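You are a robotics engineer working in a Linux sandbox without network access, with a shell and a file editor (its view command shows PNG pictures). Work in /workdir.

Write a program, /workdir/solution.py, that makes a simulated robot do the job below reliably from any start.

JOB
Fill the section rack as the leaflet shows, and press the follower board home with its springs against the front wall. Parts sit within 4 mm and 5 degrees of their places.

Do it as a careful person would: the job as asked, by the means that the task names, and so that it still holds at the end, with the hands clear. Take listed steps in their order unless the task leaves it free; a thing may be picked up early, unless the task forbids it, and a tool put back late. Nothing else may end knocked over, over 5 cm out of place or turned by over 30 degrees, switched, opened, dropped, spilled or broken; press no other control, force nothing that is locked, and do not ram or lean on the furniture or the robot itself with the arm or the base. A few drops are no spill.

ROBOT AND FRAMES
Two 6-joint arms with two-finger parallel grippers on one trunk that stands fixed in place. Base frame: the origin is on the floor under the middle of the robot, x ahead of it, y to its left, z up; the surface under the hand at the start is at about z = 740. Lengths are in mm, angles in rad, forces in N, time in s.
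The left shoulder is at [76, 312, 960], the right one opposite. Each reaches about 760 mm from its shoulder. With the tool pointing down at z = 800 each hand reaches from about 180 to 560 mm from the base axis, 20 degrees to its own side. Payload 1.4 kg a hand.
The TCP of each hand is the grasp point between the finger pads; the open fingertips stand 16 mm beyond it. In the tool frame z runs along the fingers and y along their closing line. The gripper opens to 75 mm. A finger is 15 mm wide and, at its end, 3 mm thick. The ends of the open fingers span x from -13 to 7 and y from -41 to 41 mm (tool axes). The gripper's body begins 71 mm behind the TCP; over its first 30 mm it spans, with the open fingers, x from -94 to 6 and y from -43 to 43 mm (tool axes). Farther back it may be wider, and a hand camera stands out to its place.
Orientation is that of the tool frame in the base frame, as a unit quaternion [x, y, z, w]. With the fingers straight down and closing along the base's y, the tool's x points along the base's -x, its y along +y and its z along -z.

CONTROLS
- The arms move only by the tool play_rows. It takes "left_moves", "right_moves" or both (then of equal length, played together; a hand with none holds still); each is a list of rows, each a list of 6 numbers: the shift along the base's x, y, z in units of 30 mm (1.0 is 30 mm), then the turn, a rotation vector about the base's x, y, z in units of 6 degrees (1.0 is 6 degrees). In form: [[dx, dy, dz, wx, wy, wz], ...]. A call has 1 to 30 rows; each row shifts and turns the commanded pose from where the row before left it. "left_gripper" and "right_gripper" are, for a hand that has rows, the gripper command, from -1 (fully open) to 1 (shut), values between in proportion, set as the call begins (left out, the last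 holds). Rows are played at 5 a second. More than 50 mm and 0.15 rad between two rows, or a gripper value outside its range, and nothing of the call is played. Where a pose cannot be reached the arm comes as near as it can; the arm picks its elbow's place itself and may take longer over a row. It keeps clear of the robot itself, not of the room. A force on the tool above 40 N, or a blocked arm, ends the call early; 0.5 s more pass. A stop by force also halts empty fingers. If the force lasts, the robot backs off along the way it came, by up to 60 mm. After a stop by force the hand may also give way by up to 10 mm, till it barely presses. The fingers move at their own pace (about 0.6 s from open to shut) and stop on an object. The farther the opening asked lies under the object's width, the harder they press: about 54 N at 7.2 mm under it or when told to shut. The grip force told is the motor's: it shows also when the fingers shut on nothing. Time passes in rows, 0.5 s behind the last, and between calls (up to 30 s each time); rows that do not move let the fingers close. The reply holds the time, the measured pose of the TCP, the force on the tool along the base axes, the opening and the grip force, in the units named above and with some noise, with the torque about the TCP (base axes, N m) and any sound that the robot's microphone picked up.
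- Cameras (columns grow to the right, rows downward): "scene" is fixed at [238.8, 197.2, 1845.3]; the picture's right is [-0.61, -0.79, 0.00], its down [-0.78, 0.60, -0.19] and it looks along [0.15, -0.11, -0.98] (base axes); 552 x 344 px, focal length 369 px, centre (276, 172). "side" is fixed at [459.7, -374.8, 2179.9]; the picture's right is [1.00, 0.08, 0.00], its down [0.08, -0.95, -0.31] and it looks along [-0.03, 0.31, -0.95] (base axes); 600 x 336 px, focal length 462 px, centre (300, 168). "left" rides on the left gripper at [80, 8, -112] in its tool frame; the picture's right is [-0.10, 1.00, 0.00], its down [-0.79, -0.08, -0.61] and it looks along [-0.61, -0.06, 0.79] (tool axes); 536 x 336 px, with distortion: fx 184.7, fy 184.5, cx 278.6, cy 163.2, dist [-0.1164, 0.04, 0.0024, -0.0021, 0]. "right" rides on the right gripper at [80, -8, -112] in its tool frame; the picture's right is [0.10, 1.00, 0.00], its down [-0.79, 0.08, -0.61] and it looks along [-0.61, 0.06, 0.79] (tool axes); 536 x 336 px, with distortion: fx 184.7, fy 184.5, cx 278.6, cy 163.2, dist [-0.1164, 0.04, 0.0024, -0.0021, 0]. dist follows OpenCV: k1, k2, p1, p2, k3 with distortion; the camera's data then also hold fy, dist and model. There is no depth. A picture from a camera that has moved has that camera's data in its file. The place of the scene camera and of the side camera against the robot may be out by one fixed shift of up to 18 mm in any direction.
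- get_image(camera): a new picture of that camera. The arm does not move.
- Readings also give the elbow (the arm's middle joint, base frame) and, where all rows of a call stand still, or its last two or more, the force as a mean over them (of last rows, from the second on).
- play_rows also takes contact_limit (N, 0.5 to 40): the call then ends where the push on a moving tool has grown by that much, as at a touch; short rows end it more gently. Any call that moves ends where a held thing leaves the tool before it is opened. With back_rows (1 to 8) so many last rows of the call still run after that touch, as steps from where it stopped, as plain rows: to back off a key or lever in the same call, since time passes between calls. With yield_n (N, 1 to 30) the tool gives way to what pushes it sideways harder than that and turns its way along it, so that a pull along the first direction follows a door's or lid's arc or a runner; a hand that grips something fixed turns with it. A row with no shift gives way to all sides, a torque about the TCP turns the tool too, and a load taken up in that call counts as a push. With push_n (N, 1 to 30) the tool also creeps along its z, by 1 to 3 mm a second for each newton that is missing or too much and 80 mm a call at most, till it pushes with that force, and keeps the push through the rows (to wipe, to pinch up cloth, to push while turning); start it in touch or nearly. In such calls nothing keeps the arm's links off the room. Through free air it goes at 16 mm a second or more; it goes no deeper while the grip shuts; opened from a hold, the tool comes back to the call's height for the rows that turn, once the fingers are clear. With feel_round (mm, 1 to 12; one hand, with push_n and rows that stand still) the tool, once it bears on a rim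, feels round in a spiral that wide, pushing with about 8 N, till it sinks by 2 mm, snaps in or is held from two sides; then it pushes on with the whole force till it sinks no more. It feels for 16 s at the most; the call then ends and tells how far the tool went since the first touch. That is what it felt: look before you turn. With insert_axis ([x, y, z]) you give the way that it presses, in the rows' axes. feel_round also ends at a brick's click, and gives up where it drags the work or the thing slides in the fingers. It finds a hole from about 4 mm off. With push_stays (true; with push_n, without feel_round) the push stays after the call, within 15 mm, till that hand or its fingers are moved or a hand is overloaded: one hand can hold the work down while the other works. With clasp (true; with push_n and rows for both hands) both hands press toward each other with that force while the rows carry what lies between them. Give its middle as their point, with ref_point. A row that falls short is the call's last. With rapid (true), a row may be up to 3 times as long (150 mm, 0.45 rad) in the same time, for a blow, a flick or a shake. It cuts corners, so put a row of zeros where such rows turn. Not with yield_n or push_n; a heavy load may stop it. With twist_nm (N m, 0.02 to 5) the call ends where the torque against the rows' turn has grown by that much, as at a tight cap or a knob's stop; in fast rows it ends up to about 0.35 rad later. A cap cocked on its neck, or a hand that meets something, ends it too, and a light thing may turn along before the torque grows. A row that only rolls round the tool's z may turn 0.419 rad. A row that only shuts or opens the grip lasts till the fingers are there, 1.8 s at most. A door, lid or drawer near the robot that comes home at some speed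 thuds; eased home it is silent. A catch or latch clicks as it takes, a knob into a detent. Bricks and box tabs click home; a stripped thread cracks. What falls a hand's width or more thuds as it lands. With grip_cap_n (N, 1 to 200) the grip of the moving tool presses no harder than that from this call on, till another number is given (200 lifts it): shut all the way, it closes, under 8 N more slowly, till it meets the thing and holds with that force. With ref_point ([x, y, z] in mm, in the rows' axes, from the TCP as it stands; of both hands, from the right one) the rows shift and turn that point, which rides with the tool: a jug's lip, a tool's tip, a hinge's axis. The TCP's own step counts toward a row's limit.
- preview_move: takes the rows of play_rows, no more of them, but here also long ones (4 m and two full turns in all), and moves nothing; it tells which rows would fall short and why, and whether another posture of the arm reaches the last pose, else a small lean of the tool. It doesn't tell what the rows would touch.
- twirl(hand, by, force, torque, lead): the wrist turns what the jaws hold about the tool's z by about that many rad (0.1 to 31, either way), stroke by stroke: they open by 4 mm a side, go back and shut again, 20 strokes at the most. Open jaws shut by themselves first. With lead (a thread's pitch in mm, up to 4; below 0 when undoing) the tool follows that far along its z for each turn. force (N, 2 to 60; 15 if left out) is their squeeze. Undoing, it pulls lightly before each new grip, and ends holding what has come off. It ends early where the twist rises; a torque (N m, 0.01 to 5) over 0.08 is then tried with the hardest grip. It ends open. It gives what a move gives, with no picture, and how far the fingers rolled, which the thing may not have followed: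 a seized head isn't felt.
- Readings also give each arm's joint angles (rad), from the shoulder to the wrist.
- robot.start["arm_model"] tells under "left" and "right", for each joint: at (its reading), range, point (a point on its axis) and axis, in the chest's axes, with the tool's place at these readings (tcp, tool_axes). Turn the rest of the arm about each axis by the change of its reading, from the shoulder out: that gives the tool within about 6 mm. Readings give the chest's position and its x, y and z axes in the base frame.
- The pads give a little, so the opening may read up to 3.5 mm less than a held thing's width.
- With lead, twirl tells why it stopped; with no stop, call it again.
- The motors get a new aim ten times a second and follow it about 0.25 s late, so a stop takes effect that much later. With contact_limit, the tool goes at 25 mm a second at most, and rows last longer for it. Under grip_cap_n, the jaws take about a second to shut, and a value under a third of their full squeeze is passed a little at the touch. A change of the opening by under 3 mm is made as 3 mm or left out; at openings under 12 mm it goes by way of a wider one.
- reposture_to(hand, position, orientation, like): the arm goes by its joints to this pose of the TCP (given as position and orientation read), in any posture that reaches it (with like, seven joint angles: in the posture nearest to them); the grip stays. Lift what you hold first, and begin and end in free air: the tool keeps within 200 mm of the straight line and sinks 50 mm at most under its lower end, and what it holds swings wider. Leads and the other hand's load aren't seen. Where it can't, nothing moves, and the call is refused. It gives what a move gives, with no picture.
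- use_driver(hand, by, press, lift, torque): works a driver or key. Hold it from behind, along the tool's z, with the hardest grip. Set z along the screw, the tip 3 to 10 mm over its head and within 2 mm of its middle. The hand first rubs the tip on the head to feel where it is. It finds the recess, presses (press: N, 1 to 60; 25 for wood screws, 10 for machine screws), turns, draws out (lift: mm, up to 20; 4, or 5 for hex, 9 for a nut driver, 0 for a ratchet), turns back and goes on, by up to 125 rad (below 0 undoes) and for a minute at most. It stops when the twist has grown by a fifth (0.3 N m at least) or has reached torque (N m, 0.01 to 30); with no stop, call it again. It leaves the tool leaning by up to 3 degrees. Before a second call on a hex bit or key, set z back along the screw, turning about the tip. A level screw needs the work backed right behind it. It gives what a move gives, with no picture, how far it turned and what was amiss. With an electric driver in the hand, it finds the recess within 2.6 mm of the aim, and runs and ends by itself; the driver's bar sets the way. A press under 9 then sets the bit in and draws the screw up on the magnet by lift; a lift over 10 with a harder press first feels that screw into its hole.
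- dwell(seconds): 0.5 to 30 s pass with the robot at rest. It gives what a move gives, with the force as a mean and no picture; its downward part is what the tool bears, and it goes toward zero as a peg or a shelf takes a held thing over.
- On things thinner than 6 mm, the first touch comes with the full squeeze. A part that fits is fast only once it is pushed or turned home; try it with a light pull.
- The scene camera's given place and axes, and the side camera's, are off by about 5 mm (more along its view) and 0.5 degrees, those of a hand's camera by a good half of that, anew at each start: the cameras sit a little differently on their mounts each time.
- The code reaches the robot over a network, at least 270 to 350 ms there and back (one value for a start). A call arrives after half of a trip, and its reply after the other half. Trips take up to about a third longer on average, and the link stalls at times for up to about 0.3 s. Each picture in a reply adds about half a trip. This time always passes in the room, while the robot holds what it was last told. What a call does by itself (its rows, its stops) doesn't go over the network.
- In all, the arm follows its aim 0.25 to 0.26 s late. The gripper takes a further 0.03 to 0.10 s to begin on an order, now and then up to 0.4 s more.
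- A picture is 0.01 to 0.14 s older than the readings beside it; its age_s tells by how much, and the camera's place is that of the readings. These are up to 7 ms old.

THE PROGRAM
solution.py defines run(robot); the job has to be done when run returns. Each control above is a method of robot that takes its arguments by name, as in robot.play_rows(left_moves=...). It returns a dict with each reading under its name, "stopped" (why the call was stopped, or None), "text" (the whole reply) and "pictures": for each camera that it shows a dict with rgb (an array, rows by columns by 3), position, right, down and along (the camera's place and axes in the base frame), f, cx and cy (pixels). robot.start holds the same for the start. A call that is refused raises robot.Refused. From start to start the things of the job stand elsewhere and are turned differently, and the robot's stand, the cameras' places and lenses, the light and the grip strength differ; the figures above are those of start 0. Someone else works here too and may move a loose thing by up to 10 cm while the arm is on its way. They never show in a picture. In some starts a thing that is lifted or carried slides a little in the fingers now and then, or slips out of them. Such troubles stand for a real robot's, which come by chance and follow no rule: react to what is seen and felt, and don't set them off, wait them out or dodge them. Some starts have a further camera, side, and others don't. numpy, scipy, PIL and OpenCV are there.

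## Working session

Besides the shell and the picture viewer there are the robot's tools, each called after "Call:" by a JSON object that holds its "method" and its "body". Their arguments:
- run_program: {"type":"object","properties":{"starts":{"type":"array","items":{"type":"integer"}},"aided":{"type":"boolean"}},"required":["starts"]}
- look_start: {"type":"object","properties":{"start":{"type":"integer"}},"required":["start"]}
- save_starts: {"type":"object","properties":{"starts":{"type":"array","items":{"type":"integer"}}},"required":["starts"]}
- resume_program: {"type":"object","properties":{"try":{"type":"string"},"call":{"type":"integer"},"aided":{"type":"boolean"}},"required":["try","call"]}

Start 0 reads:
t: 0.0
left_position: [249.6, 477.3, 1002.6]
left_orientation: [-0.007, 1.0, -0.001, -0.003]
left_wrist_force: [0.3, -0.7, -0.5]
left_wrist_torque: [-0.02, -0.01, 0.0]
left_gripper_width: 75.0
left_grasp_force: 0.0
left_joint angles: [-0.648, 0.091, 0.0, 1.644, 1.415, 1.574, -0.634]
left_elbow: [95.0, 326.0, 1223.2]
right_position: [276.2, -445.7, 1000.3]
right_orientation: [0.006, 1.0, -0.003, -0.001]
right_wrist_force: [0.7, -0.1, 0.8]
right_wrist_torque: [0.01, 0.0, 0.02]
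right_gripper_width: 75.0
right_grasp_force: 0.0
right_joint angles: [-0.51, 0.101, 0.0, 1.639, 1.4, 1.576, -0.496]
right_elbow: [100.8, -323.0, 1223.2]
chest position: [-0.0, 0.2, 960.0]
chest axes: [[1.0, 0.0004, 0.0], [-0.0004, 1.0, 0.0], [0.0, 0.0, 1.0]]
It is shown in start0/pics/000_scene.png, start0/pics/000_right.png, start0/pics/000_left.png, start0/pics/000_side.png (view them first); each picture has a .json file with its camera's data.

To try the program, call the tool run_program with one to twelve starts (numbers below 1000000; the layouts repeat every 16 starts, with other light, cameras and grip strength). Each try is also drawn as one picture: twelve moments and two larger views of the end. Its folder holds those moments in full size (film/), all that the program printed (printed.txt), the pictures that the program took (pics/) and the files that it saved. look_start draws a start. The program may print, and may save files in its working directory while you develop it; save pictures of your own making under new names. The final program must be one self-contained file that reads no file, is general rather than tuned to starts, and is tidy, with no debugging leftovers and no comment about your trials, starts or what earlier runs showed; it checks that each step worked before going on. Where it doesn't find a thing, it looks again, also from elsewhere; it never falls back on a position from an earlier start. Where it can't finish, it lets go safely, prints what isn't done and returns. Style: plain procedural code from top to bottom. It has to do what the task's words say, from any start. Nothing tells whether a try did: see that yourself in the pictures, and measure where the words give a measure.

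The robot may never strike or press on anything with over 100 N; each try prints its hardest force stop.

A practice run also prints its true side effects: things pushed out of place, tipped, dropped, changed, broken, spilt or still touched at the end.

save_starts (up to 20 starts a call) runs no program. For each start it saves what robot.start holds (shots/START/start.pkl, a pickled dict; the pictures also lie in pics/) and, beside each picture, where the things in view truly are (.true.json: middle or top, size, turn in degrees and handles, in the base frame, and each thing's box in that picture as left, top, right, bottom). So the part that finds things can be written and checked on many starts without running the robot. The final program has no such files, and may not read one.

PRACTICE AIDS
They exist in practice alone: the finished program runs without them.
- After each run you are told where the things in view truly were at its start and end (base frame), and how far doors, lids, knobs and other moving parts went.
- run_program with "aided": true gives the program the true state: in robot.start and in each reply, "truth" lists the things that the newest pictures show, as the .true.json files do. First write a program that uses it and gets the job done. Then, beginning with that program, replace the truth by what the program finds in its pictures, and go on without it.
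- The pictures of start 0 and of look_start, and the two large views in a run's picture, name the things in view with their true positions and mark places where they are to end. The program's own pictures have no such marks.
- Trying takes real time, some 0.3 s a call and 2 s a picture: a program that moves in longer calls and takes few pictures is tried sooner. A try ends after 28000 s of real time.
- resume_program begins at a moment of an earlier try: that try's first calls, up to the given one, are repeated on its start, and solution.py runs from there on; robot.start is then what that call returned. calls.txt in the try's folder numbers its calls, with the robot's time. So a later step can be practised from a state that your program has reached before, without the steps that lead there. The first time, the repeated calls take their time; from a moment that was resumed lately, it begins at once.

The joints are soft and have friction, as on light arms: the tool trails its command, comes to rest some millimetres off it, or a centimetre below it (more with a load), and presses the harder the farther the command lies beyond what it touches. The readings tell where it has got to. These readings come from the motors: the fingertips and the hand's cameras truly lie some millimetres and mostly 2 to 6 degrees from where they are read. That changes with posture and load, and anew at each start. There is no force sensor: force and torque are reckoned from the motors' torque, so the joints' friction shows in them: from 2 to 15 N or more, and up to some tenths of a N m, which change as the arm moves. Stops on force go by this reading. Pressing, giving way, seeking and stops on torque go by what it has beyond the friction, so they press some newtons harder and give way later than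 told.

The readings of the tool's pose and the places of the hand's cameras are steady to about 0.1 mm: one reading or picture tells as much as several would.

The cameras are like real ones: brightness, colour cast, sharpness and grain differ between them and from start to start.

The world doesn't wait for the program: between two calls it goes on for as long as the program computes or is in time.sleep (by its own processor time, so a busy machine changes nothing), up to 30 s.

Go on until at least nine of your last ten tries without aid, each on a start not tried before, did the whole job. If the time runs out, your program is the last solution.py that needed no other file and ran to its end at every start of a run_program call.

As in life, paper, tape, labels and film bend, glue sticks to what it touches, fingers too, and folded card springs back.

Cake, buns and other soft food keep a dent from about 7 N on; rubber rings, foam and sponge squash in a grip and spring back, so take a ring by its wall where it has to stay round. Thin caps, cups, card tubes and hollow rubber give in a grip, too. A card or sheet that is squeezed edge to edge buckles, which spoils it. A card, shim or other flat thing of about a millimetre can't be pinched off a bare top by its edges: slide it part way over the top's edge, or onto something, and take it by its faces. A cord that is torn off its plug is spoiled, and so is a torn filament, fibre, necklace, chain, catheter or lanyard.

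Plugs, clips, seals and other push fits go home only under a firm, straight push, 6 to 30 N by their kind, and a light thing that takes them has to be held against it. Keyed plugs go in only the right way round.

```bash
cd /workdir; ls -laR . | head -50; cat start0/pics/*.json | head -150
```

```text
.:
total 16
drwxr-xr-x  4 agent agent 4096 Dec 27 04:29 .
drwxr-xr-x 22 root  root  4096 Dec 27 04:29 ..
drwxr-xr-x  2 agent agent 4096 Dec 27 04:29 pics
drwxr-xr-x  3 agent agent 4096 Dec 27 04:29 start0

./pics:
total 8
drwxr-xr-x 2 agent agent 4096 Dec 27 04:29 .
drwxr-xr-x 4 agent agent 4096 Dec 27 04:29 ..

./start0:
total 12
drwxr-xr-x 3 agent agent 4096 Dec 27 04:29 .
drwxr-xr-x 4 agent agent 4096 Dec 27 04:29 ..
drwxr-xr-x 2 agent agent 4096 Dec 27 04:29 pics

./start0/pics:
total 1268
drwxr-xr-x 2 agent agent   4096 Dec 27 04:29 .
drwxr-xr-x 3 agent agent   4096 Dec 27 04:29 ..
-rw-r--r-- 1 agent agent    273 Jan  1  1970 000_left.json
-rw-r--r-- 1 agent agent 292346 Jan  1  1970 000_left.png
-rw-r--r-- 1 agent agent    275 Jan  1  1970 000_right.json
-rw-r--r-- 1 agent agent 276184 Jan  1  1970 000_right.png
-rw-r--r-- 1 agent agent    196 Jan  1  1970 000_scene.json
-rw-r--r-- 1 agent agent 333236 Jan  1  1970 000_scene.png
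-rw-r--r-- 1 agent agent    196 Jan  1  1970 000_side.json
-rw-r--r-- 1 agent agent 362778 Jan  1  1970 000_side.png
{"position": [170.0, 483.6, 1113.8], "right": [0.0827, 0.9965, -0.002], "down": [0.7935, -0.0647, 0.6051], "along": [0.6029, -0.0517, -0.7962], "f": 184.7, "cx": 278.6, "cy": 163.2, "fy": 184.5, "dist": [-0.1164, 0.04, 0.0024, -0.0021, 0], "model": "radial", "age_s": 0.13}{"position": [196.8, -452.1, 1111.7], "right": [-0.0852, 0.9964, -0.0051], "down": [0.7902, 0.0707, 0.6087], "along": [0.6069, 0.0478, -0.7933], "f": 184.7, "cx": 278.6, "cy": 163.2, "fy": 184.5, "dist": [-0.1164, 0.04, 0.0024, -0.0021, 0], "model": "radial", "age_s": 0.125}{"position": [238.8, 197.2, 1845.3], "right": [-0.612, -0.7908, 0.0], "down": [-0.7772, 0.6014, -0.1852], "along": [0.1465, -0.1133, -0.9827], "f": 369.1, "cx": 276.0, "cy": 172.0, "age_s": 0.122}{"position": [459.7, -374.8, 2179.9], "right": [0.9965, 0.0835, 0.0], "down": [0.0793, -0.9472, -0.3107], "along": [-0.0259, 0.3096, -0.9505], "f": 461.6, "cx": 300.0, "cy": 168.0, "age_s": 0.138}
```

View /workdir/start0/pics/000_scene.png

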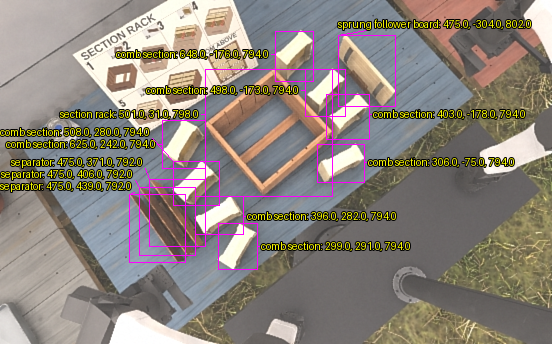

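View /workdir/start0/pics/000_side.png

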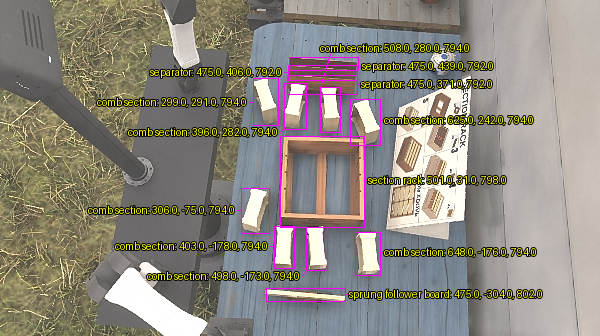

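View /workdir/start0/pics/000_left.png

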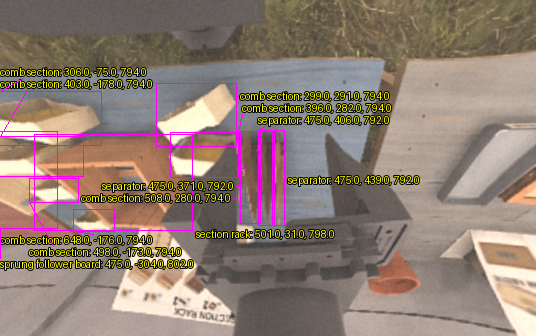

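View /workdir/start0/pics/000_right.png

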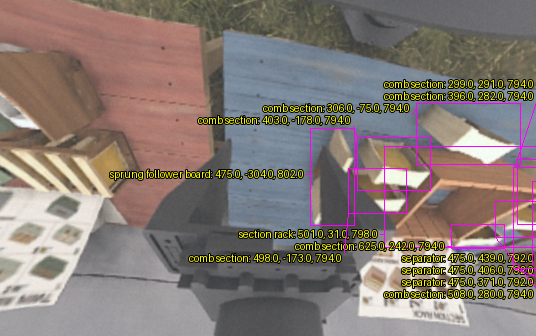

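Call:
{"method": "save_starts", "body": {"starts": [0,1,2,3,4,5,6,7,8,9,10,11,12,13,14,15]}}

```text
shots/0: start.pkl, pics/000_scene.true.json, pics/000_right.true.json, pics/000_left.true.json, pics/000_side.true.json
shots/1: start.pkl, pics/000_scene.true.json, pics/000_right.true.json, pics/000_left.true.json, pics/000_side.true.json
shots/2: start.pkl, pics/000_scene.true.json, pics/000_right.true.json, pics/000_left.true.json, pics/000_side.true.json
shots/3: start.pkl, pics/000_scene.true.json, pics/000_right.true.json, pics/000_left.true.json, pics/000_side.true.json
shots/4: start.pkl, pics/000_scene.true.json, pics/000_right.true.json, pics/000_left.true.json, pics/000_side.true.json
shots/5: start.pkl, pics/000_scene.true.json, pics/000_right.true.json, pics/000_left.true.json, pics/000_side.true.json
shots/6: start.pkl, pics/000_scene.true.json, pics/000_right.true.json, pics/000_left.true.json, pics/000_side.true.json
shots/7: start.pkl, pics/000_scene.true.json, pics/000_right.true.json, pics/000_left.true.json, pics/000_side.true.json
shots/8: start.pkl, pics/000_scene.true.json, pics/000_right.true.json, pics/000_left.true.json, pics/000_side.true.json
shots/9: start.pkl, pics/000_scene.true.json, pics/000_right.true.json, pics/000_left.true.json, pics/000_side.true.json
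shots/10: start.pkl, pics/000_scene.true.json, pics/000_right.true.json, pics/000_left.true.json, pics/000_side.true.json
shots/11: start.pkl, pics/000_scene.true.json, pics/000_right.true.json, pics/000_left.true.json, pics/000_side.true.json
shots/12: start.pkl, pics/000_scene.true.json, pics/000_right.true.json, pics/000_left.true.json, pics/000_side.true.json
shots/13: start.pkl, pics/000_scene.true.json, pics/000_right.true.json, pics/000_left.true.json, pics/000_side.true.json
shots/14: start.pkl, pics/000_scene.true.json, pics/000_right.true.json, pics/000_left.true.json, pics/000_side.true.json
shots/15: start.pkl, pics/000_scene.true.json, pics/000_right.true.json, pics/000_left.true.json, pics/000_side.true.json
```

Call:
{"method": "look_start", "body": {"start": 1}}

```text
t: 0.0
left_position: [313.1, 239.2, 1001.9]
left_orientation: [0.003, 1.0, -0.008, 0.001]
left_wrist_force: [0.5, 0.1, 0.4]
left_wrist_torque: [0.0, 0.03, -0.02]
left_gripper_width: 75.1
left_grasp_force: 0.1
left_joint angles: [0.195, 0.119, 0.0, 1.613, 1.407, 1.555, 0.188]
left_elbow: [109.9, 290.1, 1221.9]
right_position: [267.6, -46.2, 1002.6]
right_orientation: [-0.01, 1.0, 0.002, 0.0]
right_wrist_force: [0.1, 0.1, 0.2]
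right_wrist_torque: [0.02, 0.0, 0.0]
right_gripper_width: 75.1
right_grasp_force: 0.2
right_joint angles: [0.791, 0.335, 0.0, 1.342, 1.461, 1.567, 0.77]
right_elbow: [135.0, -224.0, 1209.0]
chest position: [-0.1, 0.1, 959.9]
chest axes: [[1.0, 0.0004, 0.0], [-0.0004, 1.0, 0.0], [0.0, 0.0, 1.0]]
pictures: runs/002_start1/pics/000_scene.png, runs/002_start1/pics/000_right.png, runs/002_start1/pics/000_left.png, runs/002_start1/pics/000_side.png
```

```bash
cd /workdir; ls shots/0 shots/0/pics; python3 -c "
import json,pickle
d=json.load(open('shots/0/pics/000_scene.true.json'))
print(json.dumps(d)[:6000])
s=pickle.load(open('shots/0/start.pkl','rb'))
for k,v in s.items():
    if k=='pictures':
        for c,p in v.items(): print(c,{kk:(vv if kk!='rgb' else vv.shape) for kk,vv in p.items()})
    else: print(k,':',v)
"; nproc; free -g; python3 -c "import cv2,scipy,numpy;print(cv2.__version__,scipy.__version__,numpy.__version__)"; pip list 2>/dev/null
```

```text
shots/0:
pics
start.pkl

shots/0/pics:
000_left.json
000_left.png
000_left.true.json
000_right.json
000_right.png
000_right.true.json
000_scene.json
000_scene.png
000_scene.true.json
000_side.json
000_side.png
000_side.true.json
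{"time_s": 0.0, "things": [{"name": "section rack", "centre": [501.0, 31.0, 798.0], "size": [242.0, 250.0, 116.0], "yaw": 3.0, "tilt": 0, "foot_top_z": [740.0, 856.0], "box": [205, 69, 332, 196]}, {"name": "separator", "centre": [475.0, 439.0, 792.0], "size": [226.0, 2.0, 88.0], "yaw": 0.0, "tilt": 1, "foot_top_z": [748.0, 836.0], "box": [129, 194, 185, 262]}, {"name": "separator", "centre": [475.0, 406.0, 792.0], "size": [226.0, 2.0, 88.0], "yaw": 0.0, "tilt": 1, "foot_top_z": [748.0, 836.0], "box": [139, 187, 195, 255]}, {"name": "separator", "centre": [475.0, 371.0, 792.0], "size": [226.0, 2.0, 88.0], "yaw": 0.0, "tilt": 1, "foot_top_z": [748.0, 836.0], "box": [149, 179, 205, 246]}, {"name": "comb section", "centre": [625.0, 242.0, 794.0], "size": [108.0, 48.0, 108.0], "yaw": -67.0, "tilt": 0, "foot_top_z": [740.0, 848.0], "box": [162, 120, 205, 168]}, {"name": "comb section", "centre": [648.0, -176.0, 794.0], "size": [108.0, 48.0, 108.0], "yaw": -82.0, "tilt": 0, "foot_top_z": [740.0, 848.0], "box": [275, 31, 313, 81]}, {"name": "comb section", "centre": [508.0, 280.0, 794.0], "size": [108.0, 48.0, 108.0], "yaw": -81.0, "tilt": 0, "foot_top_z": [740.0, 848.0], "box": [173, 161, 219, 205]}, {"name": "comb section", "centre": [498.0, -173.0, 794.0], "size": [108.0, 48.0, 108.0], "yaw": -80.0, "tilt": 0, "foot_top_z": [740.0, 848.0], "box": [305, 69, 345, 116]}, {"name": "comb section", "centre": [396.0, 282.0, 794.0], "size": [108.0, 48.0, 108.0], "yaw": -97.0, "tilt": 0, "foot_top_z": [740.0, 848.0], "box": [195, 196, 243, 234]}, {"name": "comb section", "centre": [403.0, -178.0, 794.0], "size": [108.0, 48.0, 108.0], "yaw": -89.0, "tilt": 0, "foot_top_z": [740.0, 848.0], "box": [326, 94, 369, 139]}, {"name": "comb section", "centre": [299.0, 291.0, 794.0], "size": [108.0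, 48.0, 108.0], "yaw": -68.0, "tilt": 0, "foot_top_z": [740.0, 848.0], "box": [218, 223, 257, 269]}, {"name": "comb section", "centre": [306.0, -75.0, 794.0], "size": [108.0, 48.0, 108.0], "yaw": -100.0, "tilt": 0, "foot_top_z": [740.0, 848.0], "box": [317, 144, 364, 182]}, {"name": "sprung follower board", "centre": [475.0, -304.0, 802.0], "size": [216.0, 21.0, 108.0], "yaw": -180.0, "tilt": 0, "foot_top_z": [748.0, 856.0], "box": [338, 35, 395, 106]}]}
stopped : None
text : t: 0.0
left_position: [249.6, 477.3, 1002.6]
left_orientation: [-0.007, 1.0, -0.001, -0.003]
left_wrist_force: [0.3, -0.7, -0.5]
left_wrist_torque: [-0.02, -0.01, 0.0]
left_gripper_width: 75.0
left_grasp_force: 0.0
left_joint angles: [-0.648, 0.091, 0.0, 1.644, 1.415, 1.574, -0.634]
left_elbow: [95.0, 326.0, 1223.2]
right_position: [276.2, -445.7, 1000.3]
right_orientation: [0.006, 1.0, -0.003, -0.001]
right_wrist_force: [0.7, -0.1, 0.8]
right_wrist_torque: [0.01, 0.0, 0.02]
right_gripper_width: 75.0
right_grasp_force: 0.0
right_joint angles: [-0.51, 0.101, 0.0, 1.639, 1.4, 1.576, -0.496]
right_elbow: [100.8, -323.0, 1223.2]
chest position: [-0.0, 0.2, 960.0]
chest axes: [[1.0, 0.0004, 0.0], [-0.0004, 1.0, 0.0], [0.0, 0.0, 1.0]]
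t : 0.0
left_position : [249.6, 477.3, 1002.6]
left_orientation : [-0.007, 1.0, -0.001, -0.003]
left_wrist_force : [0.3, -0.7, -0.5]
left_wrist_torque : [-0.02, -0.01, 0.0]
left_gripper_width : 75.0
left_grasp_force : 0.0
left_joint angles : [-0.648, 0.091, 0.0, 1.644, 1.415, 1.574, -0.634]
left_elbow : [95.0, 326.0, 1223.2]
right_position : [276.2, -445.7, 1000.3]
right_orientation : [0.006, 1.0, -0.003, -0.001]
right_wrist_force : [0.7, -0.1, 0.8]
right_wrist_torque : [0.01, 0.0, 0.02]
right_gripper_width : 75.0
right_grasp_force : 0.0
right_joint angles : [-0.51, 0.101, 0.0, 1.639, 1.4, 1.576, -0.496]
right_elbow : [100.8, -323.0, 1223.2]
chest position : [-0.0, 0.2, 960.0]
chest axes : [[1.0, 0.0004, 0.0], [-0.0004, 1.0, 0.0], [0.0, 0.0, 1.0]]
scene {'position': array([ 238.8,  197.2, 1845.3]), 'right': array([-0.612 , -0.7908,  0.    ]), 'down': array([-0.7772,  0.6014, -0.1852]), 'along': array([ 0.1465, -0.1133, -0.9827]), 'f': 369.1, 'cx': 276.0, 'cy': 172.0, 'age_s': 0.122, 'rgb': (344, 552, 3)}
right {'position': array([ 196.8, -452.1, 1111.7]), 'right': array([-0.0852,  0.9964, -0.0051]), 'down': array([0.7902, 0.0707, 0.6087]), 'along': array([ 0.6069,  0.0478, -0.7933]), 'f': 184.7, 'cx': 278.6, 'cy': 163.2, 'fy': 184.5, 'dist': array([-0.1164,  0.04  ,  0.0024, -0.0021,  0.    ]), 'model': 'radial', 'age_s': 0.125, 'rgb': (336, 536, 3)}
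left {'position': array([ 170. ,  483.6, 1113.8]), 'right': array([ 0.0827,  0.9965, -0.002 ]), 'down': array([ 0.7935, -0.0647,  0.6051]), 'along': array([ 0.6029, -0.0517, -0.7962]), 'f': 184.7, 'cx': 278.6, 'cy': 163.2, 'fy': 184.5, 'dist': array([-0.1164,  0.04  ,  0.0024, -0.0021,  0.    ]), 'model': 'radial', 'age_s': 0.13, 'rgb': (336, 536, 3)}
side {'position': array([ 459.7, -374.8, 2179.9]), 'right': array([0.9965, 0.0835, 0.    ]), 'down': array([ 0.0793, -0.9472, -0.3107]), 'along': array([-0.0259,  0.3096, -0.9505]), 'f': 461.6, 'cx': 300.0, 'cy': 168.0, 'age_s': 0.138, 'rgb': (336, 600, 3)}
arm_model : {'left': {'at': [-0.64804, 0.08988, 0.0, 1.64358, 1.41494, 1.57446, -0.63408], 'range': [[-2.58309, 3.01942], [-1.53589, 2.05949], [0.0, 0.0], [0.03491, 3.05433], [-1.53589, 1.53589], [0.03491, 3.10669], [-2.05949, 2.05949]], 'point': [[60.0, 300.0, -40.9], [76.0, 312.1, 0.0], [76.0, 312.1, 0.0], [94.9, 326.4, 262.9], [295.4, 478.2, 282.5], [326.4, 501.7, 208.2], [294.7, 477.8, 173.2]], 'axis': [[0.0, 0.0, -1.0], [-0.6036, 0.7973, 0.0], [0.0, 0.0, 0.0], [-0.6036, 0.7973, 0.0], [-0.6036, 0.7973, 0.0], [0.7973, 0.6036, -0.0067], [0.0075, 0.0011, 1.0]], 'slides': [False, False, False, False, False, False, False], 'tcp': [249.7, 477.1, 42.5], 'tool_axes': [[-0.9999, -0.0139, 0.0076], [-0.0139, 0.9999, -0.001], [-0.0075, -0.0011, -1.0]]}, 'right': {'at': [-0.50964, 0.10123, 0.0, 1.63956, 1.40063, 1.57638, -0.49655], 'range': [[-2.58309, 3.01942], [-1.53589, 2.05949], [0.0, 0.0], [0.03491, 3.05433], [-1.53589, 1.53589], [0.03491, 3.10669], [-2.05949, 2.05949]], 'point': [[60.0, -300.0, -40.9], [77.5, -309.7, 0.0], [77.5, -309.7, 0.0], [100.7, -322.7, 262.7], [320.4, -445.5, 280.4], [354.9, -464.8, 206.4], [320.3, -445.7, 171.1]], 'axis': [[0.0, 0.0, 1.0], [0.4879,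 0.8729, 0.0], [0.0, 0.0, 0.0], [0.4879, 0.8729, 0.0], [0.4879, 0.8729, 0.0], [-0.8729, 0.4879, -0.0003], [-0.0025, -0.005, -1.0]], 'slides': [False, False, False, False, False, False, False], 'tcp': [276.0, -445.8, 40.2], 'tool_axes': [[-0.9999, 0.0132, 0.0024], [0.0131, 0.9999, -0.0051], [-0.0025, -0.005, -1.0]]}}
2
               total        used        free      shared  buff/cache   available
Mem:               3           0           3           0           0           3
Swap:              0           0           0
4.12.0 1.16.1 2.3.5
```

View /workdir/runs/002_start1/pics/000_scene.png

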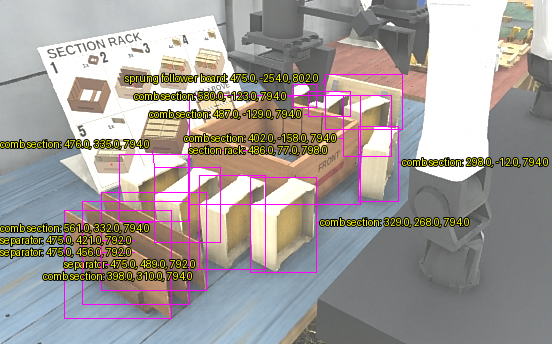

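```bash
cd /workdir; mkdir -p v; cat > mont.py <<'E'
import sys,cv2,numpy as np
def mont(files,out,cols=2,scale=1.0,labels=True):
    ims=[cv2.imread(f) if isinstance(f,str) else f for f in files]
    ims=[cv2.resize(i,None,fx=scale,fy=scale,interpolation=cv2.INTER_CUBIC) for i in ims]
    H=max(i.shape[0] for i in ims);W=max(i.shape[1] for i in ims)
    rows=(len(ims)+cols-1)//cols
    M=np.zeros((rows*H,cols*W,3),np.uint8)
    for k,i in enumerate(ims):
        r,c=divmod(k,cols);M[r*H:r*H+i.shape[0],c*W:c*W+i.shape[1]]=i
        if labels and isinstance(files[k],str):
            cv2.putText(M,files[k][-34:],(c*W+3,r*H+12),0,0.45,(0,255,255),1)
    cv2.imwrite(out,M)
if __name__=='__main__':
    mont(sys.argv[4:],sys.argv[1],int(sys.argv[2]),float(sys.argv[3]))
E
python3 mont.py v/a.png 3 1 shots/{0,1,2,3,4,5,6,7,8}/pics/000_scene.png
python3 mont.py v/b.png 3 1 shots/{9,10,11,12,13,14,15}/pics/000_scene.png
python3 mont.py v/c.png 3 1 shots/{0,1,2,3,4,5,6,7,8}/pics/000_side.png
python3 mont.py v/d.png 3 1 shots/{9,10,11,12,13,14,15}/pics/000_side.png
```

```text
(no output)
```

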